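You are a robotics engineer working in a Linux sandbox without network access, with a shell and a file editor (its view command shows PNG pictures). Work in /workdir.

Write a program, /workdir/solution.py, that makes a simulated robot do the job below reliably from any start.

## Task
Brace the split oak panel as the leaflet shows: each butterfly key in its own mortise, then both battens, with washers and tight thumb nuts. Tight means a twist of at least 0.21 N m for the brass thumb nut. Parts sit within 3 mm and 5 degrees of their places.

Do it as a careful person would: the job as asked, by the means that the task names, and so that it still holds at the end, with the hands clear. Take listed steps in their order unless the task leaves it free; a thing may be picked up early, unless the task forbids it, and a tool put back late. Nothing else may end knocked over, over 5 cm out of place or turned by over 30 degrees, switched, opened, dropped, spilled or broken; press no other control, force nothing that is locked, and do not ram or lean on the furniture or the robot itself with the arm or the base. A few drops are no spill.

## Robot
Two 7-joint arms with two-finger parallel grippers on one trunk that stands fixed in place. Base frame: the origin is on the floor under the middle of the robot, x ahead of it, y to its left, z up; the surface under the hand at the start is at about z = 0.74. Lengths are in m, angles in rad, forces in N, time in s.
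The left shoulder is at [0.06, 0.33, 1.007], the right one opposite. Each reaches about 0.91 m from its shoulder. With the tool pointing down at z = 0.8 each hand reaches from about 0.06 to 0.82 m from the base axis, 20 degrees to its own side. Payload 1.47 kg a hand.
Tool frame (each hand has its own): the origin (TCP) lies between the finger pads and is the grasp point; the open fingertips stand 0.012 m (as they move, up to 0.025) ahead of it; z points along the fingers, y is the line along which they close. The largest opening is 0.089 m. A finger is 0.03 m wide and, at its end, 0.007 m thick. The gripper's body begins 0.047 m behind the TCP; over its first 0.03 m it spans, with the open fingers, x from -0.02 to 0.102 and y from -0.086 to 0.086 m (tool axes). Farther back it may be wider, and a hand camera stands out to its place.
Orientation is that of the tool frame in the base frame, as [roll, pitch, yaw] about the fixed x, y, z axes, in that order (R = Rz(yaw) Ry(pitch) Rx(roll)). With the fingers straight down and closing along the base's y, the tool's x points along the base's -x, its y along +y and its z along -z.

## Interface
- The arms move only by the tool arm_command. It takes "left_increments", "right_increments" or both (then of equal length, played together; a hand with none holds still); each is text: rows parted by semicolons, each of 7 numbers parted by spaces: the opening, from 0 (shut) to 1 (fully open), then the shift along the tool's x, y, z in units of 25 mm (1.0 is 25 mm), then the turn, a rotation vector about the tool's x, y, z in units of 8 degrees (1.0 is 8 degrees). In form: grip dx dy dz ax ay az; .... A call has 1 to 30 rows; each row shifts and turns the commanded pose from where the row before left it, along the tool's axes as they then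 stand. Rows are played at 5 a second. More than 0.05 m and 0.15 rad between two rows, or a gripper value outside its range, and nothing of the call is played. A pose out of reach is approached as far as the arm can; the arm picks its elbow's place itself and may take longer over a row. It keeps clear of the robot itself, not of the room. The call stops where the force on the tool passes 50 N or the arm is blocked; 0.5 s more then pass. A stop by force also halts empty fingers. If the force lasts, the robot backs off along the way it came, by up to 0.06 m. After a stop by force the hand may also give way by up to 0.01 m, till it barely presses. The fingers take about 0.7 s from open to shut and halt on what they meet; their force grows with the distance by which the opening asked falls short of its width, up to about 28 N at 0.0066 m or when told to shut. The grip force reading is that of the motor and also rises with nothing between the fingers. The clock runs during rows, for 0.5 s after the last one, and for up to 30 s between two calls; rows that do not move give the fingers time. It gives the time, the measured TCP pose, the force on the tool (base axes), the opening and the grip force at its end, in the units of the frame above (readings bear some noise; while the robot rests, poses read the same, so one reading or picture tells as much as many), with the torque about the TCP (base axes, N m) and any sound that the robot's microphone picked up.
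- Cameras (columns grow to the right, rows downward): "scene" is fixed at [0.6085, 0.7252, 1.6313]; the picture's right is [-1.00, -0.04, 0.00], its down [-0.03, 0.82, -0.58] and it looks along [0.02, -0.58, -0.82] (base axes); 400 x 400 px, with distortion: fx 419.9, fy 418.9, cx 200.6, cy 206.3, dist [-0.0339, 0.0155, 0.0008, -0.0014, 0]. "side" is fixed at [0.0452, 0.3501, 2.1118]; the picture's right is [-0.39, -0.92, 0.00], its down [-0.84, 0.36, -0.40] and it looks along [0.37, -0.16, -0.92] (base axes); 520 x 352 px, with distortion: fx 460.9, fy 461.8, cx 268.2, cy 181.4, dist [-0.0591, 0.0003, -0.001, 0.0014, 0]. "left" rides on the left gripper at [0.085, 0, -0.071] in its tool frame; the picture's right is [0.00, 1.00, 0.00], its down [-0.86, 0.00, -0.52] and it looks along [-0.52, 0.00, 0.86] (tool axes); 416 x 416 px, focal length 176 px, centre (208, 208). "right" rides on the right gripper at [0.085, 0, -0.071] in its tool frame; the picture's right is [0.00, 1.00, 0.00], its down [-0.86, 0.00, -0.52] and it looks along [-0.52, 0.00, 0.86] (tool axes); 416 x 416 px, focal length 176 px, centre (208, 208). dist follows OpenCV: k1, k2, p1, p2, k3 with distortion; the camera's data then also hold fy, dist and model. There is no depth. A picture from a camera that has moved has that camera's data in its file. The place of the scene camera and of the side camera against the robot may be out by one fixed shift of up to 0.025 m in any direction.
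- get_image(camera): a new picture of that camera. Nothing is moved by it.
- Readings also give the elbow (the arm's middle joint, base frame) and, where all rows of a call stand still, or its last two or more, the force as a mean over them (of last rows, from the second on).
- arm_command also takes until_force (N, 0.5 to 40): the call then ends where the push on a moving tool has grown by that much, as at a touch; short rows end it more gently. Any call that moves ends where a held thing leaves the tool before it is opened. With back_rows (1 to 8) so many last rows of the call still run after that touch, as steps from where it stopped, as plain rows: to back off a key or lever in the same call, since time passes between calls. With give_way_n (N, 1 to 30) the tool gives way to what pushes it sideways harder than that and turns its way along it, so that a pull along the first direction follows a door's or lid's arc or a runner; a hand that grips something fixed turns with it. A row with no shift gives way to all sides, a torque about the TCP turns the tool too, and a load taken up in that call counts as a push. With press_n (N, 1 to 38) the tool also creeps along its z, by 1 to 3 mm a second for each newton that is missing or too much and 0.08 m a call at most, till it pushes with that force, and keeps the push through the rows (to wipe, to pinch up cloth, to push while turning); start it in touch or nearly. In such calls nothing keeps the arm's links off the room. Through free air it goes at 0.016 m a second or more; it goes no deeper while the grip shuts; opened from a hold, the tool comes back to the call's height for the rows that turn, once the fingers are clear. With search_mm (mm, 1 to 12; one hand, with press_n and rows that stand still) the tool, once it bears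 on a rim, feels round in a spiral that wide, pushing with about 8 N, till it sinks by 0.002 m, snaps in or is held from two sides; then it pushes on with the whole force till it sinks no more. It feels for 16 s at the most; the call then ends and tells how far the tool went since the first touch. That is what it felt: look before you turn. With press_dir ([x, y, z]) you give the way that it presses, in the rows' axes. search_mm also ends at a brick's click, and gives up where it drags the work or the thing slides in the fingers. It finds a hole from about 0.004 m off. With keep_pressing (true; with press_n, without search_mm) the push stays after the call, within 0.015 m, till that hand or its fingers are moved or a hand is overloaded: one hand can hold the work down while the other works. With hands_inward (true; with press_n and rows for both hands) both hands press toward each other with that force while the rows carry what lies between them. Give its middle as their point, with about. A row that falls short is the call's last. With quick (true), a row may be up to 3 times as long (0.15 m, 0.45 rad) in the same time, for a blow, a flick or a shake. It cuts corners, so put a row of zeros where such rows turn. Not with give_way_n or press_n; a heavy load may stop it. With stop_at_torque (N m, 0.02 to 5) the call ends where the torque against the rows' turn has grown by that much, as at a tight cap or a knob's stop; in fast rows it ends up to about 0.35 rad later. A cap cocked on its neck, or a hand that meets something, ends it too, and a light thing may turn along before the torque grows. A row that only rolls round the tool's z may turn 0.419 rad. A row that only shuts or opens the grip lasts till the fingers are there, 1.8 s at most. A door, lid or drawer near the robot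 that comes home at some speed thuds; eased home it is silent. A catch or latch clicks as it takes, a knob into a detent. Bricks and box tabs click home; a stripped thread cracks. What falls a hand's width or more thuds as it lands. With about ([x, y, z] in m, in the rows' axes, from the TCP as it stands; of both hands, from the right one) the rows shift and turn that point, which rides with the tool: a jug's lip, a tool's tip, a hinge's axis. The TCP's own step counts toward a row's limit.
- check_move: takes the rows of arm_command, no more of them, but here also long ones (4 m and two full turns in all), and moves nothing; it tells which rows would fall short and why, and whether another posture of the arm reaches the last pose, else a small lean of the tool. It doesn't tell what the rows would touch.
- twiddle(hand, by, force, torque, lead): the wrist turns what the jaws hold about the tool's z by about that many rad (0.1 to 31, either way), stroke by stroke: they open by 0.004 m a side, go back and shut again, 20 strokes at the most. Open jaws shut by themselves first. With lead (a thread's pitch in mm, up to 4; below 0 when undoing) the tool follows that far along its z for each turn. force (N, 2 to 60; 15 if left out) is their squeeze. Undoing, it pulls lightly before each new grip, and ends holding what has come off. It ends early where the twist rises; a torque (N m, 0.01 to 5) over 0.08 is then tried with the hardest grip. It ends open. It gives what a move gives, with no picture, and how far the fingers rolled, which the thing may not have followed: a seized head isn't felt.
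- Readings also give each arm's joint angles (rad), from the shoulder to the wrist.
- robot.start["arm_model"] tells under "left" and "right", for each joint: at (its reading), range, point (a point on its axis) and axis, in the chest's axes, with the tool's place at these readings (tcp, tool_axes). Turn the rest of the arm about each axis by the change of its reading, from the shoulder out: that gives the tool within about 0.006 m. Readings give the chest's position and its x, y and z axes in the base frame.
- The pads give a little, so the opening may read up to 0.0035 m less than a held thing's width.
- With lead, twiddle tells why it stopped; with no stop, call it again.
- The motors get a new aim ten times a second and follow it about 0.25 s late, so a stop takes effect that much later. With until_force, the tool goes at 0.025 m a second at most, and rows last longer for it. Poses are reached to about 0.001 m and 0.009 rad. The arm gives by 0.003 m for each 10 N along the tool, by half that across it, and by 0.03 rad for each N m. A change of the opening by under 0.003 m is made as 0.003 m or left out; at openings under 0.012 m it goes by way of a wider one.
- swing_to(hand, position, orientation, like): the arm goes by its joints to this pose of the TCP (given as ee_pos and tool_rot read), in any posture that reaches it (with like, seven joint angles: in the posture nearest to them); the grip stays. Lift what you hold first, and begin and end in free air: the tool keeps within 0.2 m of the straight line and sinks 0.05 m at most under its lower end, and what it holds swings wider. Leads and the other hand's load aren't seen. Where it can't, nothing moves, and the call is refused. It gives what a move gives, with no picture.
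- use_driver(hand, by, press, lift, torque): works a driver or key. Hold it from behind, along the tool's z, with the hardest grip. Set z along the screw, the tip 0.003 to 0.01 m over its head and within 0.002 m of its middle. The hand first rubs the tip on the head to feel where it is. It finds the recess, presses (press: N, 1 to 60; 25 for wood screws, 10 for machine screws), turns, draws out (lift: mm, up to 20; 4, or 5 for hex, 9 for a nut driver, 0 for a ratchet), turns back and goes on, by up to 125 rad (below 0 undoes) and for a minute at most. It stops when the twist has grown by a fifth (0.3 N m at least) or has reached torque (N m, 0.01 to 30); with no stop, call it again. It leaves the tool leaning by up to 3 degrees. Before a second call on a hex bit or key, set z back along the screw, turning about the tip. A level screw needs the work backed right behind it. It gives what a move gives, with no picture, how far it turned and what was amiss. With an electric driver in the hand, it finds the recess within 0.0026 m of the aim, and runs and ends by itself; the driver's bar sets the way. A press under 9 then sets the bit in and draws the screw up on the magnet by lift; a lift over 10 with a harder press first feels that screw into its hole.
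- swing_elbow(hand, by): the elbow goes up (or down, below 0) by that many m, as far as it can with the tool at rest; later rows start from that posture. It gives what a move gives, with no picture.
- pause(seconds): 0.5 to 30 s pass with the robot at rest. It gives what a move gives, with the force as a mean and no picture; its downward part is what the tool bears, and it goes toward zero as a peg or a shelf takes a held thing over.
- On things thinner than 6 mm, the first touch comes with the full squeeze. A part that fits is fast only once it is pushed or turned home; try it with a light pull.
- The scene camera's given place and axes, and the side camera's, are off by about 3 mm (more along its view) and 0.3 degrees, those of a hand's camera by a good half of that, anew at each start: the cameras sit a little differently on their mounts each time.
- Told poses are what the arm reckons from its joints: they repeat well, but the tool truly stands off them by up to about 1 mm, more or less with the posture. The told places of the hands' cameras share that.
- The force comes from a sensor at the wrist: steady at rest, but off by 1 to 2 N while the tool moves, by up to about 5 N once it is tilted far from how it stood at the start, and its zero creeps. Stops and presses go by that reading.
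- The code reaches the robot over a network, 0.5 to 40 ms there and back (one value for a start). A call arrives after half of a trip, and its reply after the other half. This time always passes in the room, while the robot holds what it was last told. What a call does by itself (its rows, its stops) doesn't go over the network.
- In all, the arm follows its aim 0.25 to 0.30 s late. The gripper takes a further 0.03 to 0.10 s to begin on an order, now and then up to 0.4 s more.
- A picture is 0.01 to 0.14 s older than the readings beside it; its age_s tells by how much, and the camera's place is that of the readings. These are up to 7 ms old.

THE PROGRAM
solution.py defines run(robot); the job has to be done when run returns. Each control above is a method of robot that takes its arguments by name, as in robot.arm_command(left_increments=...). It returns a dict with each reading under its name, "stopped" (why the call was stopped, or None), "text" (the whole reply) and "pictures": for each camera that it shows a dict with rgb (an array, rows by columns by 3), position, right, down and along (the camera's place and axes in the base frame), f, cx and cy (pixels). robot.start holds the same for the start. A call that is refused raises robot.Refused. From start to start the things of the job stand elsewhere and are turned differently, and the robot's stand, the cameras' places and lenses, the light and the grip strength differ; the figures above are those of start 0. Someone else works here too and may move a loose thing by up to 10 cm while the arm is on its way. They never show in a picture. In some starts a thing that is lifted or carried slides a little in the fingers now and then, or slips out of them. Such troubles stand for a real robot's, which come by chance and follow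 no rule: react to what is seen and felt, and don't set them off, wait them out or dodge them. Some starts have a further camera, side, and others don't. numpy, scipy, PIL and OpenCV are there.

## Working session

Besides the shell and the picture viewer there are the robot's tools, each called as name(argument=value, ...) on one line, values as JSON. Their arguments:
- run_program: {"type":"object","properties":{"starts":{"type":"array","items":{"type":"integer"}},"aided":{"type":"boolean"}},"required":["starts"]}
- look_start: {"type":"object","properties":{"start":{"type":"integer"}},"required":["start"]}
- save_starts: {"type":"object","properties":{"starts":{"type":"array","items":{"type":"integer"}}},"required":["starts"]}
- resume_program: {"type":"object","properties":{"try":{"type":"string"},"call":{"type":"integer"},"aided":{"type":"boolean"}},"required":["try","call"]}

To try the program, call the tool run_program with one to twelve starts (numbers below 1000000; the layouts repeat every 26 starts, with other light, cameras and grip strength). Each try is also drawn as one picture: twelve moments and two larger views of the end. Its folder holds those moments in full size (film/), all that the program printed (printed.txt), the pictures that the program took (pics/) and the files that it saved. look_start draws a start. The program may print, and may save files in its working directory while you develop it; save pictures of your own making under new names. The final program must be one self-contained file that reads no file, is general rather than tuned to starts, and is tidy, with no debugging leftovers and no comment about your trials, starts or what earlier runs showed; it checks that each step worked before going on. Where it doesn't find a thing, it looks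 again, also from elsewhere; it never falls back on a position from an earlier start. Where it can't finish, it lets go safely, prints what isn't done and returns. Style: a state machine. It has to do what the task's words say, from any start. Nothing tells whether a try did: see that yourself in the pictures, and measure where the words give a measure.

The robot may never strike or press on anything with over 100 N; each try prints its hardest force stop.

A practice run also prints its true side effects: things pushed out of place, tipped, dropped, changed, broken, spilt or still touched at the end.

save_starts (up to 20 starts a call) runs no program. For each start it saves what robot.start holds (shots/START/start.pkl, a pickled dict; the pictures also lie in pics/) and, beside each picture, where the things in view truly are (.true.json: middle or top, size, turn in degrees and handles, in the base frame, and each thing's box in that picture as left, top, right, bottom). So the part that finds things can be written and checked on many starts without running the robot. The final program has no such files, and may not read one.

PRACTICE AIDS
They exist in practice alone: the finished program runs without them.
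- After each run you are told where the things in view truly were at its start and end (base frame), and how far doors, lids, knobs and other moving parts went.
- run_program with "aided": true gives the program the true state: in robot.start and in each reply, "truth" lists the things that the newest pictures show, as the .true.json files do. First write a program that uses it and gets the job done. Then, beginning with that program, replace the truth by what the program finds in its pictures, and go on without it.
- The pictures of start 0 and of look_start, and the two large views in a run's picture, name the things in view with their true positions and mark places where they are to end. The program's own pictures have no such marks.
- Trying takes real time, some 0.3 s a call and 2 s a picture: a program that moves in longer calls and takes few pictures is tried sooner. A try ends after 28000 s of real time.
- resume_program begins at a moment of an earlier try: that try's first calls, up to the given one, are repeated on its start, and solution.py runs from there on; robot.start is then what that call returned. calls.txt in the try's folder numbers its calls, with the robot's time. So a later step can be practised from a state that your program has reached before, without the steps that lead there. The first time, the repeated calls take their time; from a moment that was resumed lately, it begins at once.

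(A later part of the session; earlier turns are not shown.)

```bash
cd /workdir && cat src/a_head.py src/f_plan.py
```

```text
"""Brace the split oak panel: butterfly keys, battens, washers, thumb nuts.

Lengths are in metres and angles in radians. A pose is a 4 x 4 matrix. A part's own frame has
its origin in the middle of the part's underside, z up and x along its length.
"""
import copy
import math
from dataclasses import dataclass, replace
from enum import Enum, auto
from functools import cached_property, lru_cache
from itertools import islice, pairwise, product

import cv2
import numpy as np
from scipy.ndimage import gaussian_filter
from scipy.optimize import linear_sum_assignment
from scipy.spatial.transform import Rotation

# --------------------------------------------------------------------------- the kit

TABLE_Z = 0.74
PANEL_SIZE = (0.200, 0.340)         # across and along the split
PANEL_HEIGHT = 0.030                # its top over the table
CRADLE_MARGIN = 0.013               # the mat and the corner blocks round the panel
MAT_HEIGHT, BLOCK_HEIGHT, BLOCK_LENGTH = 0.004, 0.015, 0.047
STUD_HEIGHT = 0.038
STUD_X, STUD_Y = 0.068, 0.085
MORTISE_DEPTH = 0.009
MORTISE_PLAY = np.array([0.0010, 0.0013, 0.0010])
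NUT_LEAD_IN = 0.006                 # a nut slides this far down its stud before the thread takes
THREAD_PITCH_MM = 1.0
TIGHT = 0.21                        # N m
LEAFLET_WIDTH, LEAFLET_DEPTH, LEAFLET_HEIGHT = 0.418, 0.20, 0.27
LEAFLET_LEAN = 0.152                # its ridge stands this far behind its front edge


@dataclass(frozen=True)
class Shape:
    name: str
    kind: str
    length: float
    width: float
    height: float
    bevel: float
    waist: float = 0.0
    bore: float = 0.0
    collar: float = 0.0             # the height of the narrow neck under a nut's head

    @property
    def round(self):
        return self.kind in ("washer", "nut")

    @property
    def middle(self):
        return np.array([0.0, 0.0, self.height / 2])


KEYS = (Shape("extra large key", "key", 0.075, 0.0305, 0.022, 0.0012, waist=0.0128),
        Shape("medium key", "key", 0.053, 0.0240, 0.022, 0.0012, waist=0.0106),
        Shape("large key", "key", 0.064, 0.0273, 0.022, 0.0012, waist=0.0117),
        Shape("small key", "key", 0.042, 0.0207, 0.022, 0.0012, waist=0.0091))
MORTISE_Y = dict(zip(KEYS, (-0.138, -0.030, 0.028, 0.138)))
BATTEN = Shape("batten", "batten", 0.190, 0.026, 0.018, 0.0008, bore=0.0075)
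WASHER = Shape("washer", "washer", 0.024, 0.024, 0.008, 0.0006, bore=0.007)
NUT = Shape("thumb nut", "nut", 0.028, 0.028, 0.016, 0.0010, bore=0.006, collar=0.0045)
COLLAR_WIDTH = 0.0185


# --------------------------------------------------------------------------- geometry

UP = np.array([0.0, 0.0, 1.0])


def pose(position=(0.0, 0.0, 0.0), turn=(0.0, 0.0, 0.0)):
    result = np.eye(4)
    result[:3, :3] = cv2.Rodrigues(np.array(turn, float))[0]
    result[:3, 3] = position
    return result


def flat(x, y, z, yaw=0.0):
    return pose((x, y, z), (0.0, 0.0, yaw))


def raised(frame, by):
    return flat(0.0, 0.0, by) @ frame


def apply(frame, points):
    return points @ frame[:3, :3].T + frame[:3, 3]


def heading(frame):
    return math.atan2(frame[1, 0], frame[0, 0])


def wrap(angle, period=2 * math.pi):
    return (angle + period / 2) % period - period / 2


def unit(vectors):
    return vectors / (np.linalg.norm(vectors, axis=-1, keepdims=True) + 1e-12)


def angle_between(a, b):
    return math.atan2(np.linalg.norm(np.cross(a, b)), np.dot(a, b))


def distance(a, b):
    """How far apart two points are as seen from above."""
    return math.hypot(a[0] - b[0], a[1] - b[1])


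def ramp(values, low, high):
    return np.clip((values - low) / (high - low), 0.0, 1.0)


def at_height(points, z):
    return np.column_stack([points, np.full(len(points), z)])


def rectangle(length, width):
    return np.array([[-1, -1], [1, -1], [1, 1], [-1, 1]]) * [length / 2, width / 2]


def bow_tie(length, width, waist):
    return np.array([[-length, -width], [0, -waist], [length, -width],
                     [length, width], [0, waist], [-length, width]]) / 2


def circle(diameter, corners=32):
    angles = np.arange(corners) * 2 * math.pi / corners
    return np.column_stack([np.cos(angles), np.sin(angles)]) * diameter / 2


def outline(shape):
    """The part's outline from above, counter-clockwise."""
    if shape.round:
        return circle(shape.length)
    if shape.kind == "key":
        return bow_tie(shape.length, shape.width, shape.waist)
    return rectangle(shape.length, shape.width)


def bores(shape):
    """The middles of the part's holes."""
    return {"key": [], "batten": [(-STUD_X, 0.0), (STUD_X, 0.0)]}.get(shape.kind, [(0.0, 0.0)])


def mortise(key):
    return bow_tie(*(np.array([key.length, key.width, key.waist]) + MORTISE_PLAY)) + [0.0, MORTISE_Y[key]]


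def along_edges(polygon, z, spacing, margin=0.0):
    """Points on a polygon's sides, and the side's outward normal at each."""
    points, normals = [], []
    for a, b in zip(polygon, np.roll(polygon, -1, axis=0)):
        length = np.linalg.norm(b - a)
        count = max(1, round((length - 2 * margin) / spacing))
        shares = (margin + (np.arange(count) + 0.5) / count * (length - 2 * margin)) / length
        points.append(a + shares[:, None] * (b - a))
        normals.append(np.tile([b[1] - a[1], a[0] - b[0]], (count, 1)) / length)
    return at_height(np.concatenate(points), z), at_height(np.concatenate(normals), 0.0)


def box_corners(x, y, z):
    return np.array([[a, b, c] for a in x for b in y for c in z])


# --------------------------------------------------------------------------- the robot's build

SHOULDER = {"left": np.array([0.06, 0.33, 1.007]), "right": np.array([0.06, -0.33, 1.007])}
SIDE = {"left": 1, "right": -1}
UPPER_ARM, FOREARM, FOREARM_KINK = 0.298, 0.351, 0.222      # the forearm's axis dips under its line by this angle
WRIST_BACK, WRIST_OFFSET = 0.247, 0.076     # the wrist's centre behind the TCP and beside its axis
WRIST_NEAREST, WRIST_REACH = 0.21, 0.632    # from the shoulder, short of a folded and of a stretched arm
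OTHER_ARM = 0.24                            # the wrist keeps this far from the other shoulder
LEAST_BEND = 0.35                           # a straighter wrist is apt to flip over
MAX_OPENING = 0.089
FINGER_HALF_WIDTH = 0.0155
FINGER_PIECES = (((0.000, 0.007), (0.017, 0.008)),      # at both ends: how far behind the tip, and how thick
                 ((0.017, 0.012), (0.045, 0.018)),
                 ((0.045, 0.018), (0.070, 0.044)))


def fingertip(opening):
    """How far the fingertips stand ahead of the TCP: they swing on 55 mm links."""
    sine = (opening / 2 - 0.0085) / 0.055
    return 0.0254 - 0.055 * (1 - math.sqrt(1 - sine * sine))


def finger_blocks(opening):
    """Convex pieces of both fingers and their links, as corner points in the tool frame."""
    tip, inner = fingertip(opening), opening / 2
    width = (-FINGER_HALF_WIDTH, FINGER_HALF_WIDTH)
    return [np.vstack([box_corners(width, (side * inner, side * (inner + thickness)), (tip - back,))
                       for back, thickness in piece]) for side in (-1, 1) for piece in FINGER_PIECES]


BODY_BLOCKS = [box_corners((-0.028, 0.035), (-0.046, 0.046), (-0.047, -0.085)),     # palm
               box_corners((-0.060, 0.045), (-0.050, 0.050), (-0.085, -0.300)),     # wrist
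               box_corners((0.060, 0.115), (-0.022, 0.022), (-0.047, -0.100))]      # camera
# --------------------------------------------------------------------------- room to move

WORK_AREA = Grid.around((0.60, 0.10), 0.50, 0.80, 0.002)
MARGINS = (0.002, 0.004, 0.008, 0.014)


def filled(blocks, spacing):
    """Points all through six-sided blocks, each given by its eight corners."""
    clouds = []
    for block in blocks:
        cloud = block.reshape(2, 2, 2, 3)
        for axis in range(3):
            low, high = np.take(cloud, 0, axis), np.take(cloud, 1, axis)
            count = 1 + math.ceil(np.linalg.norm(high - low, axis=-1).max() / spacing)
            cloud = np.linspace(low, high, count, axis=axis)
        clouds.append(cloud.reshape(-1, 3))
    return np.vstack(clouds)


@lru_cache(maxsize=1024)
def finger_points(opening):
    blocks = finger_blocks(opening)
    return np.vstack([filled(blocks[::3], 0.004), filled(blocks, 0.008)])


@lru_cache(maxsize=None)
def part_points(shape):
    half_x, half_y = shape.length / 2, shape.width / 2
    return filled([box_corners((-half_x, half_x), (-half_y, half_y), (0.0, shape.height))], 0.008)


BODY_POINTS = filled(BODY_BLOCKS, 0.02)


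class Relief:
    """How high things stand over each cell of the work area."""

    def __init__(self, panel, leaflet, parts, bare):
        self.bare, self.grown = bare, {}
        self.wall = None if leaflet is None else leaflet @ flat(LEAFLET_DEPTH + 0.005, 0.0, 0.0)    # right behind it
        mat = rectangle(*np.add(PANEL_SIZE, 2 * CRADLE_MARGIN))
        block = rectangle(BLOCK_LENGTH, BLOCK_LENGTH)
        tops = [(mat, MAT_HEIGHT - PANEL_HEIGHT)]
        tops += [(block + corner - np.sign(corner) * BLOCK_LENGTH / 2, BLOCK_HEIGHT - PANEL_HEIGHT) for corner in mat]
        tops += [(rectangle(*PANEL_SIZE), 0.0)] + [(mortise(key), -MORTISE_DEPTH) for key in KEYS]
        things = [apply(stud, at_height(circle(0.007), 0.0)) for stud in studs(panel)]
        things += [apply(part.frame, at_height(outline(part.shape), part.shape.height)) if part.tilt < 0.01
                   else at_height(part.footprint, part.corners()[:, 2].max()) for part in parts]
        heights = np.full((WORK_AREA.rows, WORK_AREA.columns), TABLE_Z, np.float32)
        for top in [apply(panel, at_height(*top)) for top in tops] + sorted(things, key=lambda top: top[0, 2]):
            WORK_AREA.paint([top], top[0, 2], heights)
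        self.tent = np.zeros_like(heights)
        if leaflet is not None:
            x, y, _ = np.moveaxis(apply(np.linalg.inv(leaflet), WORK_AREA.points(TABLE_Z)), -1, 0)
            slope = ramp(x, -0.006, LEAFLET_LEAN - 0.006) * LEAFLET_HEIGHT * (np.abs(y) < LEAFLET_WIDTH / 2 + 0.005)
            self.tent = np.float32(slope + 0.02 * (x > LEAFLET_DEPTH + 0.005))      # with the foot of the wall
        self.heights = np.maximum(heights, TABLE_Z + self.tent)
        self.floor = cv2.erode(self.heights, np.ones((3, 3)))

    def over(self, points, margin):
        """How far each point is above the highest thing within the margin round it."""
        if margin not in self.grown:
            size = 2 * round(margin / WORK_AREA.cell) + 1
            self.grown[margin] = cv2.dilate(self.heights, cv2.getStructuringElement(cv2.MORPH_ELLIPSE, (size, size)))
        return points[:, 2] - WORK_AREA.values(self.grown[margin], points)

    def off_wall(self, points):
        """How far the nearest of these points is from the wall."""
        return math.inf if self.wall is None else np.min((self.wall[:3, 3] - points) @ self.wall[:3, 0])

    def touches(self, tool, opening, margin=MARGINS[0]):
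        """Whether the gripper at this pose comes within the margin of something; its body keeps farther off."""
        for points, aside, above in ((finger_points(round(opening, 3)), margin, 0.0),
                                     (BODY_POINTS, 2 * margin + 0.004, 0.006)):
            points = apply(tool, points)
            if self.over(points, aside).min() < above or self.off_wall(points) < aside:
                return True
        return False

    def crowding(self, tool, opening):
        """The cost of the things round the gripper at this pose; endless where it would touch one."""
        cost = next((price for margin, price in zip(MARGINS, (math.inf, 0.5, 0.15, 0.04))
                     if self.touches(tool, opening, margin)), 0.0)
        fingers = apply(tool, finger_points(round(opening, 3)))
        low = fingers[fingers[:, 2] < TABLE_Z + 0.02]
        return cost + (0.5 * np.mean(1 - WORK_AREA.values(self.bare, low)) if len(low) else 0.0)

    def headroom(self, tool, points):
        """How far the tool has to rise for these points of it to pass well over everything."""
        places = apply(tool, points)
        foreign = TABLE_Z + 0.02 * (1 - WORK_AREA.values(self.bare, places)) - places[:, 2]
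        return 0.015 + max(-self.over(places, 0.02).min(), foreign.max())

    def route(self, hand, goal, opening):
        """Poses that take a hand up, across and down to the goal, no higher than they need to be."""
        points = [finger_points(round(width, 3)) for width in (hand.opening, opening)] + [BODY_POINTS]
        if hand.held:
            points.append(apply(hand.held.frame, part_points(hand.held.shape)))
        points, start, routes = np.vstack(points), hand.tool, []
        straight = hand.way_through([goal], 0.01)
        detours = [(back, [flat(-back, 0.0, 0.0) @ straight[len(straight) // 2]]) for back in (0.0, 0.07, 0.14, 0.22)]
        for back in (0.05, 0.10, 0.17):         # draw back, turn in the open and go in again
            line = max(start[0, 3], goal[0, 3]) - back
            detours.append((2 * back, [flat(min(line - end[0, 3], 0.0), 0.0, 0.0) @ end for end in (start, goal)]))
        for price, vias in detours:
            path = hand.way_through([*vias, goal], 0.025 if hand.held else 0.04)
            level = max(tool[2, 3] + self.headroom(tool, points) for tool in path)
            path = [raised(tool, max(level - tool[2, 3], 0.0)) for tool in path]
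            price += 100 * max(0.015 - min(self.off_wall(apply(tool, points)) for tool in path), 0.0)
            routes.append((price + 6 * level + 20 * max(strain(hand.name, tool) for tool in path), path))
        return min(routes, key=lambda route: route[0])[1] + [goal]

    def free_spots(self, radius):
        """Places on the bare table with this much room round them."""
        free = (self.bare > 0.5) & (self.heights < TABLE_Z + 0.001)
        return WORK_AREA.points(TABLE_Z)[::10, ::10][WORK_AREA.depths(free)[::10, ::10] > radius]


def stray_odds(relief, panel, parts, look_alikes):
    """How apt a lost part is to turn up on each cell.

    Most of all on the panel, on the bare wood round it and where the parts lie now; less so on small things in
    between, or off the table close to a part; and not on the other work round about, some of which stands tall.
    """
    things = [panel_corners(panel, 2 * CRADLE_MARGIN)[:4]] + [np.split(part.corners(0.01), 2)[0] for part in parts]
    free = WORK_AREA.paint(things, 1.0, np.float32(relief.bare > 0.5)) * (relief.tent < 0.005)
    _, stretches = cv2.connectedComponents(np.uint8(WORK_AREA.depths(free) > 0.006))
    own = stretches == WORK_AREA.values(stretches, panel[:3, 3])
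    amid = WORK_AREA.depths(WORK_AREA.depths(~own) < 0.045) > 0.044
    near = WORK_AREA.paint([circle(0.24) + part.position for part in parts])
    WORK_AREA.paint([circle(0.05) + thing.position for thing in look_alikes], 0.0, near)
    return (0.5 * own + 0.5 * np.maximum(amid, near)) * (relief.tent < 0.005)


# --------------------------------------------------------------------------- grips

TILTS = (0.0, 0.07, -0.07, 0.14, -0.14, 0.21, 0.3, -0.25, 0.4, -0.45, 0.5, 0.6, 0.7, 0.8, 0.9, 1.0)
FITTING_TILT = 0.15         # a part is fitted with the tool at least this upright
MAX_ROLL = 0.8
SKEWS = ((0.0, 0.0), (0.25, 0.0), (-0.25, 0.0), (0.0, 0.12), (0.0, -0.12), (0.0, 0.24), (0.0, -0.24))   # yaw, roll
PAD_SPOTS = (0.0, 0.007, -0.007, 0.0125, -0.0125)       # where a part may lie across the pads' width
PAD_DEPTH, PAD_RIM = 0.008, 0.0015                      # and how far in from their tips, at the most and the least
TIP_CLEARANCE = 0.0012
RELEASE = 0.010             # how much the fingers open to let go
HOVER = 0.05
DRAG_TILTS, DRAG_SLACK = (0.0, 0.3, 0.6, 0.8, 0.9, 1.0, 1.1), 0.015     # to drag, the arm may stretch right out


@dataclass(frozen=True)
class Hold:
    """A line through a part along which the fingers can close, in the part's frame."""
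    point: tuple
    axis: tuple
    width: float
    tip: float = 0.0        # if the part can be fitted while held so: the height of the fingers' lowest corner

    def squared(self, part, tool):
        """The part's frame in the tool's, once the pads have squared it up between them."""
        held = np.linalg.inv(tool) @ part.frame
        point, axis = apply(held, np.array(self.point)), held[:3, :3] @ self.axis
        return pose(point * [1, 0, 1], np.cross(axis, [0, 1, 0])) @ pose(-point) @ held


def holds(shape):
    faces = [Hold((0.0, 0.0, shape.height / 2), (0, 0, sign), shape.height) for sign in (1, -1)]
    if shape.round:
        z, tip = (0.0055, TIP_CLEARANCE) if shape is WASHER else (0.0095, 0.003)
        return [Hold((0.0, 0.0, z), (x, y, 0), shape.width, tip) for x, y in circle(2.0, 24)] + faces
    if shape is BATTEN:
        return [hold for x in (0.0, -0.02, 0.02, -0.045, 0.045) for sign in (1, -1) for hold in (
            Hold((x, 0.0, 0.011), (0, sign, 0), shape.width, 0.005 * (abs(x) < 0.03)),
            Hold((x, 0.0, shape.height / 2), (0, 0, sign), shape.height))]
    across = shape.waist + (shape.width - shape.waist) * FINGER_HALF_WIDTH / (shape.length / 2)
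    return [hold for sign in (1, -1) for hold in (Hold((0.0, 0.0, 0.014), (sign, 0, 0), shape.length, 0.012),
                                                  Hold((0.0, 0.0, 0.014), (0, sign, 0), across))] + faces


def same_ways(shape, frame):
    """The frames in which a part looks just as it does in this one."""
    turns = np.radians(np.arange(0, 360, 15 if shape.round else 180))
    return [frame @ flat(0.0, 0.0, 0.0, turn) for turn in turns]


def backed_off(tool, by):
    """The tool drawn back from between what it grips: upward, but in the plane of its pads."""
    return pose(by * unit(UP - tool[2, 1] * tool[:3, 1])) @ tool


def posture_cost(name, tool, slack=0.0):
    """Endless out of reach; else it grows toward the limits of the arm."""
    if not (in_reach(name, tool, slack) and in_reach(name, raised(tool, HOVER), max(slack, 0.006))):
        return math.inf
    span, turn = wrist(name, tool)
    return (0.15 * float(ramp(span, WRIST_REACH - 0.03, WRIST_REACH))
            + 0.6 * float(ramp(wrist_bend(name, tool), LEAST_BEND, 0.0))
            + 0.03 * abs(turn) + 0.2 * max(abs(turn) - 2.0, 0.0))


def best_landing(name, held, frames, relief, opening):
    """The cheapest of these frames to set a part down in, held so in the tool's frame: (cost, frame)."""
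    best = (math.inf, None)
    for frame in frames:
        tool = frame @ np.linalg.inv(held)
        cost = posture_cost(name, tool)
        if cost < best[0]:
            best = min(best, (cost + relief.crowding(tool, opening), frame), key=lambda option: option[0])
    return best


def righting(shape, held):
    """How to lean the tool so that a held part comes to stand as near upright as it can.

    Returns the cost of the work that is then left, and the lean in the tool's axes.
    """
    options = []
    for up in (held[:3, 2], -held[:3, 2])[:1 if shape.collar else 2]:
        axis, angle = unit(np.cross(up, -UP) + [0.0, 1e-9, 0.0]), angle_between(up, -UP)
        limit = 1 / max(abs(axis[0]) / MAX_ROLL, axis[1] / max(TILTS), axis[1] / min(TILTS))
        topples = math.atan2(COLLAR_WIDTH if shape.collar else shape.width, shape.height) - 0.15
        quarters = 0 if angle - limit < topples else 1 if angle - limit < math.pi / 2 + 0.3 else 2
        wanted = angle - quarters * math.pi / 2
        options.append((3 * quarters + 2 * max(wanted - limit, 0.0), axis * min(wanted, limit)))
    return min(options, key=lambda option: option[0])


@dataclass
class Grip:
    cost: float
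    hand: str = None
    hold: Hold = None
    tool: np.ndarray = None
    opening: float = 0.0    # of the fingers as they go down round the part
    place: object = None    # where the part goes straight to; without one it is first set down in easy reach


class GripPlanner:
    """Looks for the cheapest way to pick a part up: for one of its places if it can go there at once."""

    def __init__(self, part, relief, places, panel, failed):
        self.part, self.relief, self.places, self.panel, self.failed = part, relief, places, panel, failed
        self.corners = part.corners()
        self.best = Grip(math.inf)

    def plan(self, names):
        ways = []
        for hold, (yaw, roll) in product(holds(self.part.shape), SKEWS):
            x, y, z = self.part.frame[:3, :3] @ hold.axis
            slope = math.asin(np.clip(z, -1, 1)) + roll
            if abs(slope) <= MAX_ROLL and not (yaw and self.part.shape.kind != "key"):
                line = flat(0, 0, 0, math.atan2(y, x) - math.pi / 2 + yaw) @ pose(turn=(slope, 0.0, 0.0))
                cost = abs(slope) + abs(yaw) + abs(roll) * (1.5 + 20 * hold.width) + 4 * abs(hold.point[0])
                fits = hold.tip and not (yaw or roll) and self.part.tilt < 0.01
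                ways += [(cost + abs(tilt), hold, line, tilt, True) for tilt in TILTS
                         if fits and abs(tilt) < FITTING_TILT]
                ways += [(cost + abs(tilt) + 1.0, hold, line, tilt, False) for tilt in TILTS]
        for cost, hold, line, tilt, direct in sorted(ways, key=lambda way: way[0]):
            if cost >= self.best.cost:
                break
            tool = line @ tool_pose((0.0, 0.0, 0.0), 0.0, tilt)
            if not direct:
                cost += righting(self.part.shape, hold.squared(self.part, tool))[0]
            for name in names:
                if cost < self.best.cost:
                    self.weigh(cost, name, hold, tool, direct)
        return self.best if self.best.hand else None

    def placings(self, hold, tool, opening, direct):
        """Poses of a tool, turned like this one, that have the hold's line between the pads, with their costs."""
        point = apply(self.part.frame, np.array(hold.point))
        reach = min((finger_points(round(width, 3)) @ tool[2, :3]).min() for width in (opening, hold.width))
        lowest = self.corners[:, 2].min() + (hold.tip if direct else TIP_CLEARANCE)
        aside, _, ahead = np.abs((self.part.frame[:3, :3] @ hold.axis) @ tool[:3, :3]) * hold.width / 2
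        for spot, rise in [(0.0, 0.0)] if direct else product(PAD_SPOTS, (0.0, 0.003, 0.006)):
            rim = pose(point) @ tool @ pose((-spot, 0.0, -fingertip(hold.width)))
            depth = min((lowest - reach - rim[2, 3]) / tool[2, 2], PAD_DEPTH + ahead) - rise
            if direct or (depth - ahead >= PAD_RIM and abs(spot) + aside <= FINGER_HALF_WIDTH - PAD_RIM):
                cost = 0.0 if direct else 20 * abs(spot) + 60 * (PAD_DEPTH + ahead - depth)
                yield cost, rim @ pose((0.0, 0.0, depth))

    def weigh(self, cost, name, hold, turned_tool, direct):
        extent = 2 * np.abs((self.corners - apply(self.part.frame, np.array(hold.point))) @ turned_tool[:3, 1]).max()
        for play, price in ((0.018, 0.0), (0.011, 0.2), (0.006, 0.7)):
            opening = min(extent + play, MAX_OPENING)
            for extra, tool in self.placings(hold, turned_tool, opening, direct):
                total = cost + price + extra + 20 * max(extent + 0.006 - MAX_OPENING, 0.0)
                if total < self.best.cost:
                    total += posture_cost(name, tool) + sum(alike(tool, other) for other in self.failed)
                if total >= self.best.cost or any(self.relief.touches(*stage) for stage in (
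                        (tool, opening), (tool, hold.width), (backed_off(tool, 0.02), opening))):
                    continue
                onward, place = self.best_place(name, hold, tool) if direct else (0.0, None)
                total += self.relief.crowding(tool, opening) + onward
                if total < self.best.cost:
                    self.best = Grip(total, name, hold, tool, opening, place)

    def best_place(self, name, hold, tool):
        held = hold.squared(self.part, tool)
        options = [(best_landing(name, held, same_ways(place.shape, self.panel @ place.seat), self.relief,
                                 hold.width + RELEASE)[0] + place.price(name, self.panel), place)
                   for place in self.places]
        return min(options, key=lambda option: option[0], default=(math.inf, None))


def alike(tool, other):
    return distance(tool[:3, 3], other[:3, 3]) < 0.015 and np.trace(tool[:3, :3].T @ other[:3, :3]) > 2.9


def drags(part, relief, failed):
    """Ways to slide a part under the tips of the shut fingers, into the most room first: (cost, hand, tool, way)."""
    points, middle = apply(part.frame, part_edges(part.shape).points), apply(part.frame, part.shape.middle)
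    halves = np.array([part.shape.length, part.shape.width, part.shape.height]) / 2
    top = middle + UP / np.max(np.abs(part.frame[2, :3]) / halves)
    base = points[:, 2].min()
    level = (np.abs(relief.heights - base) < 0.003) & ((relief.bare > 0.5) | (base > TABLE_Z + 0.003))
    room = WORK_AREA.depths(level)
    ways = []
    for way in at_height(np.vstack([circle(2 * length, 24) for length in (0.025, 0.045, 0.07)]), 0.0):
        swept = points + np.linspace(0.1 * way, way, 10)[:, None]
        snags = np.mean(WORK_AREA.values(relief.floor, swept) > swept[..., 2] + 0.002)
        cramped = ramp(WORK_AREA.values(room, points + way), 0.025, 0.0).mean()
        ways.append((60 * snags + 2 * cramped + 3 * np.linalg.norm(way) + 4 * unit(middle)[:2] @ way[:2], way))
    tools = []
    for name, yaw, tilt, share in product(SIDE, np.radians(np.arange(0, 360, 15)), DRAG_TILTS, (0.0, 0.5)):
        toward = ((SHOULDER[name] - middle) * [1, 1, 0]) @ part.frame[:3, :3]
        spot = top + share * part.frame[:3, :3] @ (halves * unit(halves * toward))       # its middle, or its near side
        tool = tool_pose((0.0, 0.0, 0.0), yaw, tilt)
        tips = apply(tool, finger_points(0.0))
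        tool = pose(spot - tips[tips[:, 2] < tips[:, 2].min() + 1e-4].mean(axis=0)) @ tool
        cost = tilt + share + posture_cost(name, tool, DRAG_SLACK) + 60 * max(wrist(name, tool)[0] - WRIST_REACH, 0.0)
        if cost < math.inf and not relief.touches(tool, 0.0):
            tools.append((cost + sum(alike(tool, other) for other in failed), name, tool))
    tools.sort(key=lambda each: each[0])
    for cost, way in sorted(ways, key=lambda each: each[0]):
        for price, name, tool in tools:
            stages = [pose(share * way) @ tool for share in (0.25, 0.5, 0.75, 1.0)]
            if all(in_reach(name, stage, DRAG_SLACK) and not relief.touches(stage, 0.0) for stage in stages):
                yield cost + price, name, tool, way
                break


# --------------------------------------------------------------------------- the leaflet's steps

@dataclass(eq=False)
class Place:
    """Where a part belongs, in the panel's frame."""
    name: str
    shape: Shape
    seat: np.ndarray        # the part's frame once it is home
    entry: float            # its height over the seat when it first meets the mortise's rim or the stud
    slide: float = 0.0      # its height over the seat when it has been pushed as far as it goes
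    done: bool = False

    def price(self, name, panel):
        """A nut has to be turned with the tool upright, which takes more reach than setting it on."""
        if self.shape is not NUT:
            return 0.0
        x, y, z = (panel @ self.seat)[:3, 3]
        return posture_cost(name, tool_pose((x, y, z + 0.03), bearing(name, (x, y)) + math.pi))

    def has(self, part, panel):
        """Whether this part sits here, as far down as a push would take it."""
        there = np.linalg.inv(panel @ self.seat) @ part.frame
        askew = 0.0 if part.shape.round else abs(wrap(heading(there), math.pi))
        return (part.shape is self.shape and part.tilt < 0.25 and askew < 0.06
                and math.hypot(*there[:2, 3]) < 0.004 and -0.004 < there[2, 3] < self.slide + 0.003)


def leaflet_steps():
    sides = {"first": -1, "second": 1}
    corners = {f"{end} stud of the {side} batten": (sx * STUD_X, sy * STUD_Y)
               for side, sy in sides.items() for end, sx in (("far", 1), ("near", -1))}
    on_washer = BATTEN.height + WASHER.height
    return [[Place(key.name, key, flat(0.0, MORTISE_Y[key], -MORTISE_DEPTH), MORTISE_DEPTH) for key in KEYS],
            [Place(f"{side} batten", BATTEN, flat(0.0, sy * STUD_Y, 0.0), STUD_HEIGHT) for side, sy in sides.items()],
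            [Place(f"washer on the {name}", WASHER, flat(*xy, BATTEN.height), STUD_HEIGHT - BATTEN.height)
             for name, xy in corners.items()],
            [Place(f"thumb nut on the {name}", NUT, flat(*xy, on_washer), STUD_HEIGHT - on_washer,
                   STUD_HEIGHT - on_washer - NUT_LEAD_IN) for name, xy in corners.items()]]
```

```bash
cd /workdir && cat src/e_hands.py src/f_search.py
```

```text
# --------------------------------------------------------------------------- the arms

FINGERS_DOWN = np.diag([-1.0, 1.0, -1.0, 1.0])
WRIST_TURN_LIMIT = 2.6
REST_POSTURE = [-0.55, -0.38, 0.0, 2.19, 0.0, 1.33, -0.6]       # the elbow up and no joint near a stop
ROW_SHIFT, ROW_TURN = 0.025, math.radians(8)        # the units of a row


class Setback(Exception):
    """A step did not work out; the job looks again and carries on from what it finds."""


def tool_pose(position, yaw, tilt=0.0):
    """Fingers down, the camera's side facing yaw + pi; a tilt about the closing line raises the camera."""
    return flat(*position, yaw) @ FINGERS_DOWN @ pose(turn=(0.0, tilt, 0.0))


def yaw_and_lean(tool):
    """Split an orientation into a turn about the vertical and, after it, a lean about a level axis."""
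    axis = np.cross([0.0, 0.0, -1.0], tool[:3, 2])
    lean = unit(axis) * math.atan2(np.linalg.norm(axis), -tool[2, 2])
    return heading(pose(turn=-lean) @ tool @ FINGERS_DOWN), lean


def wrist(hand, tool):
    """The wrist's distance from the shoulder, and the last joint's turn from the middle of its range."""
    x, y, z = (tool[:3, 3] - SHOULDER[hand]) @ tool[:3, :3]
    return math.hypot(z - WRIST_BACK, math.hypot(x, y) - WRIST_OFFSET), math.atan2(y, x)


def wrist_bend(hand, tool):
    """How far the tool points below the forearm's axis, with the elbow up."""
    way, axis = tool[:3, 3] - SHOULDER[hand], tool[:3, 2]
    centre = way - WRIST_BACK * axis - WRIST_OFFSET * unit(way - (way @ axis) * axis)
    span, outward = np.linalg.norm(centre), math.hypot(*centre[:2])
    cosine = (span ** 2 + FOREARM ** 2 - UPPER_ARM ** 2) / (2 * span * FOREARM)
    dip = math.atan2(-centre[2], outward) + math.acos(min(cosine, 1.0)) + FOREARM_KINK
    return math.asin(np.clip(-math.sin(dip) * (axis[:2] @ centre[:2]) / outward - math.cos(dip) * axis[2], -1, 1))


def off_other_arm(hand, tool):
    return math.dist(tool[:3, 3] - WRIST_BACK * tool[:3, 2], SHOULDER[hand] * [1, -1, 1])


def strain(hand, tool):
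    """Nothing for a pose that suits the arm; else about how far it is from one."""
    span = wrist(hand, tool)[0]
    return (max(span - WRIST_REACH + 0.01, WRIST_NEAREST - span, OTHER_ARM - off_other_arm(hand, tool), 0.0)
            + 0.04 * max(LEAST_BEND - wrist_bend(hand, tool), 0.0))


def in_reach(hand, tool, slack=0.0):
    span, turn = wrist(hand, tool)
    return (WRIST_NEAREST - 0.04 < span < WRIST_REACH + slack and abs(turn) < WRIST_TURN_LIMIT + 10 * slack
            and off_other_arm(hand, tool) > OTHER_ARM - slack)


def bearing(hand, point):
    return math.atan2(point[1] - SHOULDER[hand][1], point[0] - SHOULDER[hand][0])


def between(hand, start, goal, turn, shift):
    """Poses on the straight way from start to goal; the wrist, turned so far at first, goes the way that it can."""
    (yaw0, lean0), (yaw1, lean1) = yaw_and_lean(start), yaw_and_lean(goal)
    expected = wrist(hand, goal)[1] - turn + bearing(hand, goal[:3, 3]) - bearing(hand, start[:3, 3])
    swing = wrap(yaw1 - yaw0)
    if abs(swing) > 0.25:
        swing = expected + wrap(swing - expected)
    way = goal[:3, 3] - start[:3, 3]
    count = max(1, math.ceil(max(np.linalg.norm(way) / shift, math.hypot(swing, np.linalg.norm(lean1 - lean0)) / 0.13)))
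    return [pose(start[:3, 3] + way * share, lean0 + (lean1 - lean0) * share) @ flat(0, 0, 0, yaw0 + swing * share)
            @ FINGERS_DOWN for share in np.arange(1, count + 1) / count]


class Hand:
    """One arm with its gripper and camera."""

    def __init__(self, robot, name, readings):
        self.robot, self.name, self.readings = robot, name, readings
        self.grip = min(1.0, self.opening / MAX_OPENING)
        self.mount, self.cast = CAMERA_MOUNT, 0.0
        self.rest = tool_pose(SHOULDER[name] + [0.30, SIDE[name] * 0.21, 0.04], math.pi)
        self.held_width = 0.0
        self.held = None            # the part between the fingers, with its frame in the tool's
        self.stalled = False        # whether the arm has fallen short of a pose since it was last at rest

    def read(self, what):
        return np.array(self.readings[f"{self.name}_{what}"], float)

    @property
    def tool(self):
        return pose(self.read("ee_pos"), Rotation.from_euler("xyz", self.read("tool_rot")).as_rotvec())

    @property
    def opening(self):
        return float(self.read("grip_width"))

    @property
    def turn(self):
        return SIDE[self.name] * self.read("joint angles")[6]

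    @property
    def wound_up(self):
        """As the arm works its elbow drifts sideways and its wrist may flip, which brings joints near their stops."""
        angles = self.read("joint angles")
        return self.stalled or abs(angles[2]) > 1.2 or abs(angles[4]) > 1.5

    @property
    def twist(self):
        return float(self.read("wrist_torque")[2])

    @property
    def holding(self):
        return self.held is not None and abs(self.opening - self.held_width) < 0.003

    def call(self, control, **arguments):
        try:
            reply = getattr(self.robot, control)(**arguments)
        except self.robot.Refused as refusal:
            raise Setback(f"{control} was refused: {refusal}") from refusal
        self.readings.update(reply)
        return reply

    def look(self):
        picture = self.call("get_image", camera=self.name)["pictures"][self.name]
        return View(picture, self.tool, self.opening, self.mount, self.cast)

    def play(self, steps, **options):
        """Play steps (shift and turn in the tool's axes); why the arm stopped early, or None."""
        for first in range(0, len(steps), 30):
            rows = [[self.grip, *np.divide(step[:3], ROW_SHIFT), *np.divide(step[3:], ROW_TURN)]
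                    for step in steps[first:first + 30]]
            text = ";".join(" ".join(f"{value:.5f}" for value in row) for row in rows)
            stopped = self.call("arm_command", **{f"{self.name}_increments": text}, **options)["stopped"]
            if stopped:
                return stopped
        return None

    def way_through(self, goals, shift=0.04):
        """The tool's pose, and those on its way from there through these goals."""
        tools, turn = [self.tool], self.turn
        for goal in goals:
            for tool in between(self.name, tools[-1], goal, turn, shift):
                turn += wrap(wrist(self.name, tool)[1] - turn)
                tools.append(tool)
        return tools

    def steps_through(self, goals):
        steps = [np.linalg.inv(here) @ there for here, there in pairwise(self.way_through(goals))]
        return [np.r_[step[:3, 3], Rotation.from_matrix(step[:3, :3]).as_rotvec()] for step in steps]

    def miss(self, goal):
        error = np.linalg.inv(self.tool) @ goal
        return np.linalg.norm(error[:3, 3]), Rotation.from_matrix(error[:3, :3]).magnitude()

    def go(self, *goals, opening=None):
        """Move through free air by way of these poses."""
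        if opening is not None:
            self.grip = min(1.0, opening / MAX_OPENING)
        stopped = self.play(self.steps_through(goals) + [np.zeros(6)])
        for _ in range(2):
            if not stopped and 0.005 < self.miss(goals[-1])[0] < 0.05:
                stopped = self.play(self.steps_through(goals[-1:]) + [np.zeros(6)])
        gap, angle = self.miss(goals[-1])
        if stopped or gap > 0.008 or angle > 0.05:
            self.stalled |= not stopped
            self.check_hold()
            raise Setback(f"the {self.name} hand did not get where it was sent ({stopped or 'out of reach'})")

    def swing_to_rest(self):
        self.call("swing_to", hand=self.name, position=self.rest[:3, 3].tolist(),
                  orientation=Rotation.from_matrix(self.rest[:3, :3]).as_euler("xyz").tolist(), like=REST_POSTURE)
        self.stalled = False

    def raise_elbow(self):
        _, lift, swivel, _, _, bend, _ = self.read("joint angles")
        if abs(math.sin(lift) * math.sin(swivel)) > 0.2 and bend > LEAST_BEND:
            self.call("swing_elbow", hand=self.name, by=0.2)

    def settle(self, goal, within=0.0003, tries=4):
        """Go to a pose close by and nudge till the tool stands over it; the joints move in small jumps."""
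        self.go(goal)
        for _ in range(tries):
            tool = self.tool
            error, twist = goal[:3, 3] - tool[:3, 3], Rotation.from_matrix(goal[:3, :3] @ tool[:3, :3].T).as_rotvec()
            if np.linalg.norm(error[:2]) < within and abs(error[2]) < 0.001 and abs(twist[2]) < 0.007:
                break
            self.play([0.6 * np.r_[error @ tool[:3, :3], twist @ tool[:3, :3]]])

    def feel(self, rise, force, shift=0.004):
        """Move straight up or down till something pushes back; whether something did."""
        return self.feel_to(raised(self.tool, rise), force, shift)

    def feel_to(self, goal, force, shift=0.004):
        way = (np.linalg.inv(self.tool) @ goal)[:3, 3]
        count = max(1, math.ceil(np.linalg.norm(way) / shift))
        step = np.r_[way / count, 0.0, 0.0, 0.0]
        touched = self.play([step] * count, until_force=force) is not None
        self.check_hold()
        return touched

    def check_hold(self):
        if self.held and not self.holding:
            raise Setback(f"the {self.held.shape.name} slipped from the {self.name} hand")

    def press(self, force, way=(0.0, 0.0, 0.0), **options):
        """Push straight down with this force, sliding along a way if one is given."""
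        axes, count = self.tool[:3, :3], 4 + math.ceil(np.linalg.norm(way) / 0.004)
        return self.play([np.r_[np.divide(way, count) @ axes, np.zeros(3)]] * count, press_n=force,
                         press_dir=[round(float(v), 4) for v in -axes[2]], **options)

    def roll(self, angle, **options):
        """Turn about the tool's own axis, clockwise as seen from above; why the arm stopped early, or None."""
        count = math.ceil(abs(angle) / 0.41)
        return self.play([np.r_[np.zeros(5), angle / count]] * count, **options) if abs(angle) > 0.05 else None

    def twist_up_to(self, twist):
        """Turn clockwise bit by bit; whether the wrist, at rest, comes to read this twist."""
        for _ in range(40):
            self.play([np.r_[np.zeros(5), 0.015]])
            if self.twist >= twist:
                return True
        return False

    def open_to(self, opening):
        self.grip = min(1.0, opening / MAX_OPENING)
        self.play([np.zeros(6)])


def overhead(hand, spot, height):
    """A pose whose camera looks down on a spot of the table from this height, with the fingers out of the way."""
    above = flat(*SHOULDER[hand][:2], TABLE_Z + height, bearing(hand, spot))
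    far, tools = min(distance(spot, SHOULDER[hand]), 0.82), []
    for tilt, outward in ((0.54, 0.0), (0.4, 0.0), (0.27, 0.0), (0.15, 0.0), (0.0, 0.03), (0.0, 0.08), (0.0, 0.13)):
        tool = tool_pose((0.0, 0.0, 0.0), math.pi, tilt)
        tools.append(above @ pose([far + outward, 0.0, 0.0] - (tool @ CAMERA_MOUNT)[:3, 3]) @ tool)
    return min(tools, key=lambda tool: strain(hand, tool))


def close_up(hand, spot, height, turn):
    """A pose that shows a spot slantwise from close by, leaning about it as far as the arm's reach asks."""
    return min((flat(*spot[:2], TABLE_Z + 0.02, bearing(hand, spot)) @ pose(turn=(0.0, -lean, 0.0))
                @ tool_pose((0.0, 0.0, height - 0.02), math.pi + turn)
                for lean in (0.0, 0.2, -0.2, 0.4, -0.4, 0.6, 0.8)), key=lambda tool: strain(hand, tool))
# --------------------------------------------------------------------------- parts that lie anyhow

class Palette:
    """The colours that the parts have in this light, learned from pictures of them."""
    BINS = np.array([24, 48, 48])
    LOWEST, STEP = np.float32([-2.6, -0.6, -1.1]), np.float32([0.15, 0.025, 0.04])

    def __init__(self):
        self.counts = {kind: np.zeros(self.BINS, np.float32) for kind in ("key", "batten", "washer", "nut")}

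    def codes(self, view):
        cells = np.clip(((view.tint - view.cast - self.LOWEST) / self.STEP).astype(int), 0, self.BINS - 1)
        return np.ravel_multi_index(tuple(np.moveaxis(cells, -1, 0)), self.BINS)

    def count(self, codes):
        return np.bincount(codes, minlength=self.BINS.prod()).reshape(self.BINS).astype(np.float32)

    def learn(self, view, parts):
        codes = self.codes(view)
        for part in parts:
            if unit(view.camera[:3, 3] - part.frame[:3, 3])[2] > 0.55:
                inside = np.zeros_like(view.clear)
                for z in np.linspace(part.shape.collar, part.shape.height, 6):
                    rim = view.project(apply(part.frame, at_height(outline(part.shape), z)))
                    cv2.fillPoly(inside, [np.round(rim * 16).astype(np.int32)], 1, shift=4)
                inside = cv2.erode(inside, np.ones((5, 5))) & view.clear
                self.counts[part.shape.kind] += self.count(codes[inside > 0])

    def chances(self, views, kind):
        """For each pixel of these views, how likely it is to show a part of this kind."""
        codes = [self.codes(view) for view in views]
        own = gaussian_filter(self.counts[kind], (1.5, 1.0, 1.0))
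        every = sum(self.count(code[view.clear > 0]) for code, view in zip(codes, views))
        every = gaussian_filter(every, (1.0, 0.6, 0.6))
        own, every = own / (own.sum() + 1), every / (every.sum() + 1)
        return [(own / (own + every + 1e-5)).ravel()[code] for code in codes]


def stances(shape):
    """The turns that bring a part from upright to each way in which it can stand."""
    quarter = math.pi / 2
    turns = [(0.0, 0.0, 0.0), (quarter, 0.0, 0.0)]
    turns += {"nut": [(2 * quarter, 0.0, 0.0)], "key": [(0.0, quarter, 0.0)]}.get(shape.kind, [])
    return [pose(turn=turn) for turn in turns]


class Silhouettes:
    """Rates poses of a part by how well its outline parts its own colour from the rest in some views."""
    # Of each round of improving: how many poses are kept, and by how much they are varied.
    ROUNDS = ((150, 0.004), (75, 0.003), (40, 0.003), (20, 0.002), (10, 0.0014), (6, 0.001), (4, 0.0006))

    def __init__(self, views, shape, palette):
        self.views, self.shape = views, shape
        self.chances = palette.chances(views, shape.kind)
        edges = part_edges(shape, 0.018 if shape is BATTEN else 0.007)
        outer = ~edges.creases & (np.sum(edges.points[:, :2] * edges.normals[:, :2], axis=1) > 0)
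        for middle in bores(shape):
            outer &= np.linalg.norm(edges.points[:, :2] - middle, axis=1) > shape.bore
        self.points, self.faces = edges.points[outer], (edges.normals[outer], edges.others[outer])
        self.feet = edges.points[outer | (edges.points[:, 2] < shape.collar / 2)]

    def rate(self, frames, blur):
        """From 0 to 1 for each frame; the blur, in metres, sets how near a miss still counts."""
        total, weights = 0.0, 0.05 * len(self.points)
        outward = unit(sum(self.faces))
        tangents = unit(np.cross(*self.faces)).T
        probes = np.vstack([self.points - outward * min(1.5 * blur, 0.004), self.points + outward * 2 * blur])
        probes = np.float32(np.column_stack([probes, np.ones(len(probes))]).T)
        for view, chance in zip(self.views, self.chances):
            local = np.float32((np.linalg.inv(view.camera) @ frames)[:, :3])
            eye = -np.einsum("nij,ni->nj", local[:, :, :3], local[:, :, 3])
            front, other = (eye @ faces.T > np.sum(faces * self.points, axis=1) for faces in self.faces)
            weight = (front != other) * np.sqrt(np.maximum(1 - (unit(eye) @ tangents) ** 2, 0))
            x, y, depth = np.moveaxis(local @ probes, 1, 0)
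            scale = np.float32(view.focal) / np.maximum(depth, 0.01)
            size = blur * view.focal / np.median(np.linalg.norm(eye, axis=1))
            layers = np.dstack([cv2.GaussianBlur(chance, (0, 0), size * 0.6), view.clear.astype(np.float32)])
            columns, rows = np.float32(view.centre[0] + x * scale), np.float32(view.centre[1] + y * scale)
            inner, outer = np.split(cv2.remap(layers, columns, rows, cv2.INTER_LINEAR), 2, axis=1)
            weight = weight * inner[..., 1] * outer[..., 1]
            total = total + np.sum(weight * inner[..., 0] * (1 - outer[..., 0]), axis=1)
            weights = weights + weight.sum(axis=1)
        return total / weights

    def spots(self, relief, odds, grid):
        """The places on a grid where the views agree on the part's colour: the likeliest first."""
        points = grid.points(0.0)
        floor = WORK_AREA.values(relief.heights, points)
        best = 0.0
        for share in (0.4, 0.9):
            points[..., 2] = floor + share * self.shape.height
            votes, weights = 0.0, 0.1
            for view, chance in zip(self.views, self.chances):
                weight = view.sees(points) * unit(view.camera[:3, 3] - points)[..., 2] ** 2
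                votes, weights = votes + weight * view.sample(chance, view.project(points)), weights + weight
            best = np.maximum(best, votes / weights * WORK_AREA.values(odds, points))
        heat = cv2.GaussianBlur(np.float32(best ** 2), (0, 0), self.shape.length / 4 / grid.cell)
        rows, columns = np.nonzero((heat == cv2.dilate(heat, np.ones((9, 9)))) & (heat > 0.02))
        order = np.argsort(-heat[rows, columns])
        return [grid.place(row, column) for row, column in zip(rows[order], columns[order])]

    def gaps(self, frames, relief):
        """How far parts in these frames hover over what is under them."""
        points = self.feet @ np.swapaxes(frames[..., :3, :3], -1, -2) + frames[..., None, :3, 3]
        return np.min(points[..., 2] - WORK_AREA.values(relief.floor, points), axis=-1)

    def climb(self, spot, relief, stance=None):
        """Try many ways for the part to lie round a spot, level in a stance or else anyhow, and improve on the best."""
        shape, random = self.shape, np.random.default_rng(1)
        level = stance is not None
        count, tries = (1500, 300) if level else (8000, 1600)
        turns = Rotation.from_rotvec(random.uniform(0, 2 * math.pi, (count, 1)) * UP)
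        if not level:
            steepest = min(1.5, 0.1 / shape.length)
            turns = turns * Rotation.from_euler("YX", random.uniform(-1, 1, (count, 2)) * [steepest, math.pi])
        frames = np.tile(stance if level else np.eye(4), (count, 1, 1))
        frames[:, :3, :3] = turns.as_matrix() @ frames[:, :3, :3]
        middles = spot + random.normal(size=(count, 2)) * (0.003 + shape.length / 10)
        frames[:, :2, 3] = middles - frames[:, :2, :3] @ shape.middle
        frames[:, 2, 3] -= self.gaps(frames, relief)
        scores = self.rate(frames, 0.004)
        radii = np.array([math.hypot(shape.width, shape.height), shape.length, shape.length]) / 2
        for (keep, step), _ in product(self.ROUNDS, range(2)):
            frames = frames[np.argsort(-scores)[:keep]]
            size = (len(frames), tries // len(frames) + 3)
            noise = random.normal(size=(*size, 6)) * step * (random.random((*size, 6)) < 0.6)
            noise[:, 1::3, 0] *= shape.length / shape.width
            noise[:, 0] = 0.0
            turns = noise[..., 3:] / radii
            if level:
                turns = noise[..., 5:] / radii[2] * stance[2, :3]
            moves = np.tile(np.eye(4), (*size, 1, 1))
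            moves[..., :3, :3] = Rotation.from_rotvec(turns.reshape(-1, 3)).as_matrix().reshape(*size, 3, 3)
            moves[..., :3, 3] = noise[..., :3] + shape.middle - moves[..., :3, :3] @ shape.middle
            children = frames[:, None] @ moves
            if level or step > 0.0025:
                children[..., 2, 3] -= self.gaps(children, relief)
            rated = self.rate(children.reshape(-1, 4, 4), max(step, 0.0012)).reshape(size)
            frames, scores = children[np.arange(len(frames)), rated.argmax(axis=1)], rated.max(axis=1)
        return Part(shape, frames[scores.argmax()], scores.max())

    def search(self, spot, relief):
        """The part's likeliest pose round a spot. Its inner edges decide between poses of like outline."""
        shape, found = self.shape, []
        guesses = [self.climb(spot, relief, stance) for stance in stances(shape)] + [self.climb(spot, relief)]
        guesses.append(Part(shape, turned_over(guesses[-1]), guesses[-1].score))
        for guess in guesses:
            level = guess not in guesses[-2:]
            turns = 0.002 + 0.1 * (np.abs(guess.frame[2, :3]) if level else np.ones(3))
            fit = fit_pose(self.views, part_edges(shape), guess.frame, (0.002, 0.002, 0.002, *turns), (4, 3, 2))
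            score = self.rate(fit.frame[None], 0.0012)[0]
            adrift = ramp(abs(self.gaps(fit.frame, relief)), 0.002, 0.005)
            found.append((fit.match + 0.5 * score + 0.07 * level - 0.15 * adrift,
                          Part(shape, fit.frame, score * fit.match, True)))
        part = max(found, key=lambda each: each[0])[1]
        if shape.collar and abs(part.frame[2, 2]) > 0.7:        # a nut's head looks the same either way up
            other_way = part.frame @ pose((0.0, 0.0, shape.collar + shape.height), (math.pi, 0.0, 0.0))
            upturned, upright = sorted((part.frame, other_way), key=lambda frame: frame[2, 2])
            part.frame = upturned if sum(collar_shows(view, upturned) for view in self.views) > 1 else upright
        return levelled(part, relief)


def collar_shows(view, frame):
    """Whether the wall of a nut's collar shows as a dark arc between its head and its end."""
    eye = apply(np.linalg.inv(frame), view.camera[:3, 3])
    arc = turned(circle(1.0)[np.arange(-4, 5)], math.atan2(eye[1], eye[0]))
    rings = np.array([at_height(arc * (COLLAR_WIDTH + 0.0055 * out), NUT.collar * (1 + out) / 2) for out in (1, 0, -1)])
    for lift in np.linspace(-0.002, 0.002, 5):
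        head, wall, end = view.sample(view.tint[..., 0], view.project(apply(frame, rings + lift * UP)))
        if np.median(np.minimum(head, end) - wall) > 0.15:
            return True
    return False


def turned_over(part):
    return part.frame @ pose(2 * part.shape.middle, (math.pi, 0.0, 0.0))


def turned_about_middle(part, turn):
    middle = apply(part.frame, part.shape.middle)
    return replace(part, frame=pose(middle, turn) @ pose(-middle) @ part.frame)


def squared_up(part):
    """The part turned into the nearest way in which it can stand."""
    sides = np.vstack([part.frame[:3, :3].T, -part.frame[:3, :3].T])
    top = sides[np.argmax(sides[:, 2])]
    return turned_about_middle(part, unit(np.cross(top, UP)) * angle_between(top, UP))


def lying(part):
    """The part as it will come to lie once it is let go just over the table."""
    square = squared_up(part)
    return replace(square, frame=raised(square.frame, TABLE_Z - square.corners()[:, 2].min()))


def levelled(part, relief):
    """The same part in its plainest frame, and standing squarely on what is under it if it very nearly does."""
    if part.tilt > math.pi / 2 and not part.shape.collar:
        part = replace(part, frame=turned_over(part))
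    if part.shape.round:
        part = replace(part, frame=part.frame @ flat(0, 0, 0, math.atan2(part.frame[2, 1], part.frame[2, 0])))
    square = squared_up(part)
    if np.abs(square.corners() - part.corners())[:, 2].max() > 0.0018:
        return part
    core = apply(square.frame, 0.8 * part_points(part.shape) + 0.2 * part.shape.middle)
    gap = square.corners()[:, 2].min() - WORK_AREA.values(relief.floor, core).max()
    return replace(square, frame=raised(square.frame, -gap if abs(gap) < 0.003 else 0.0))
```

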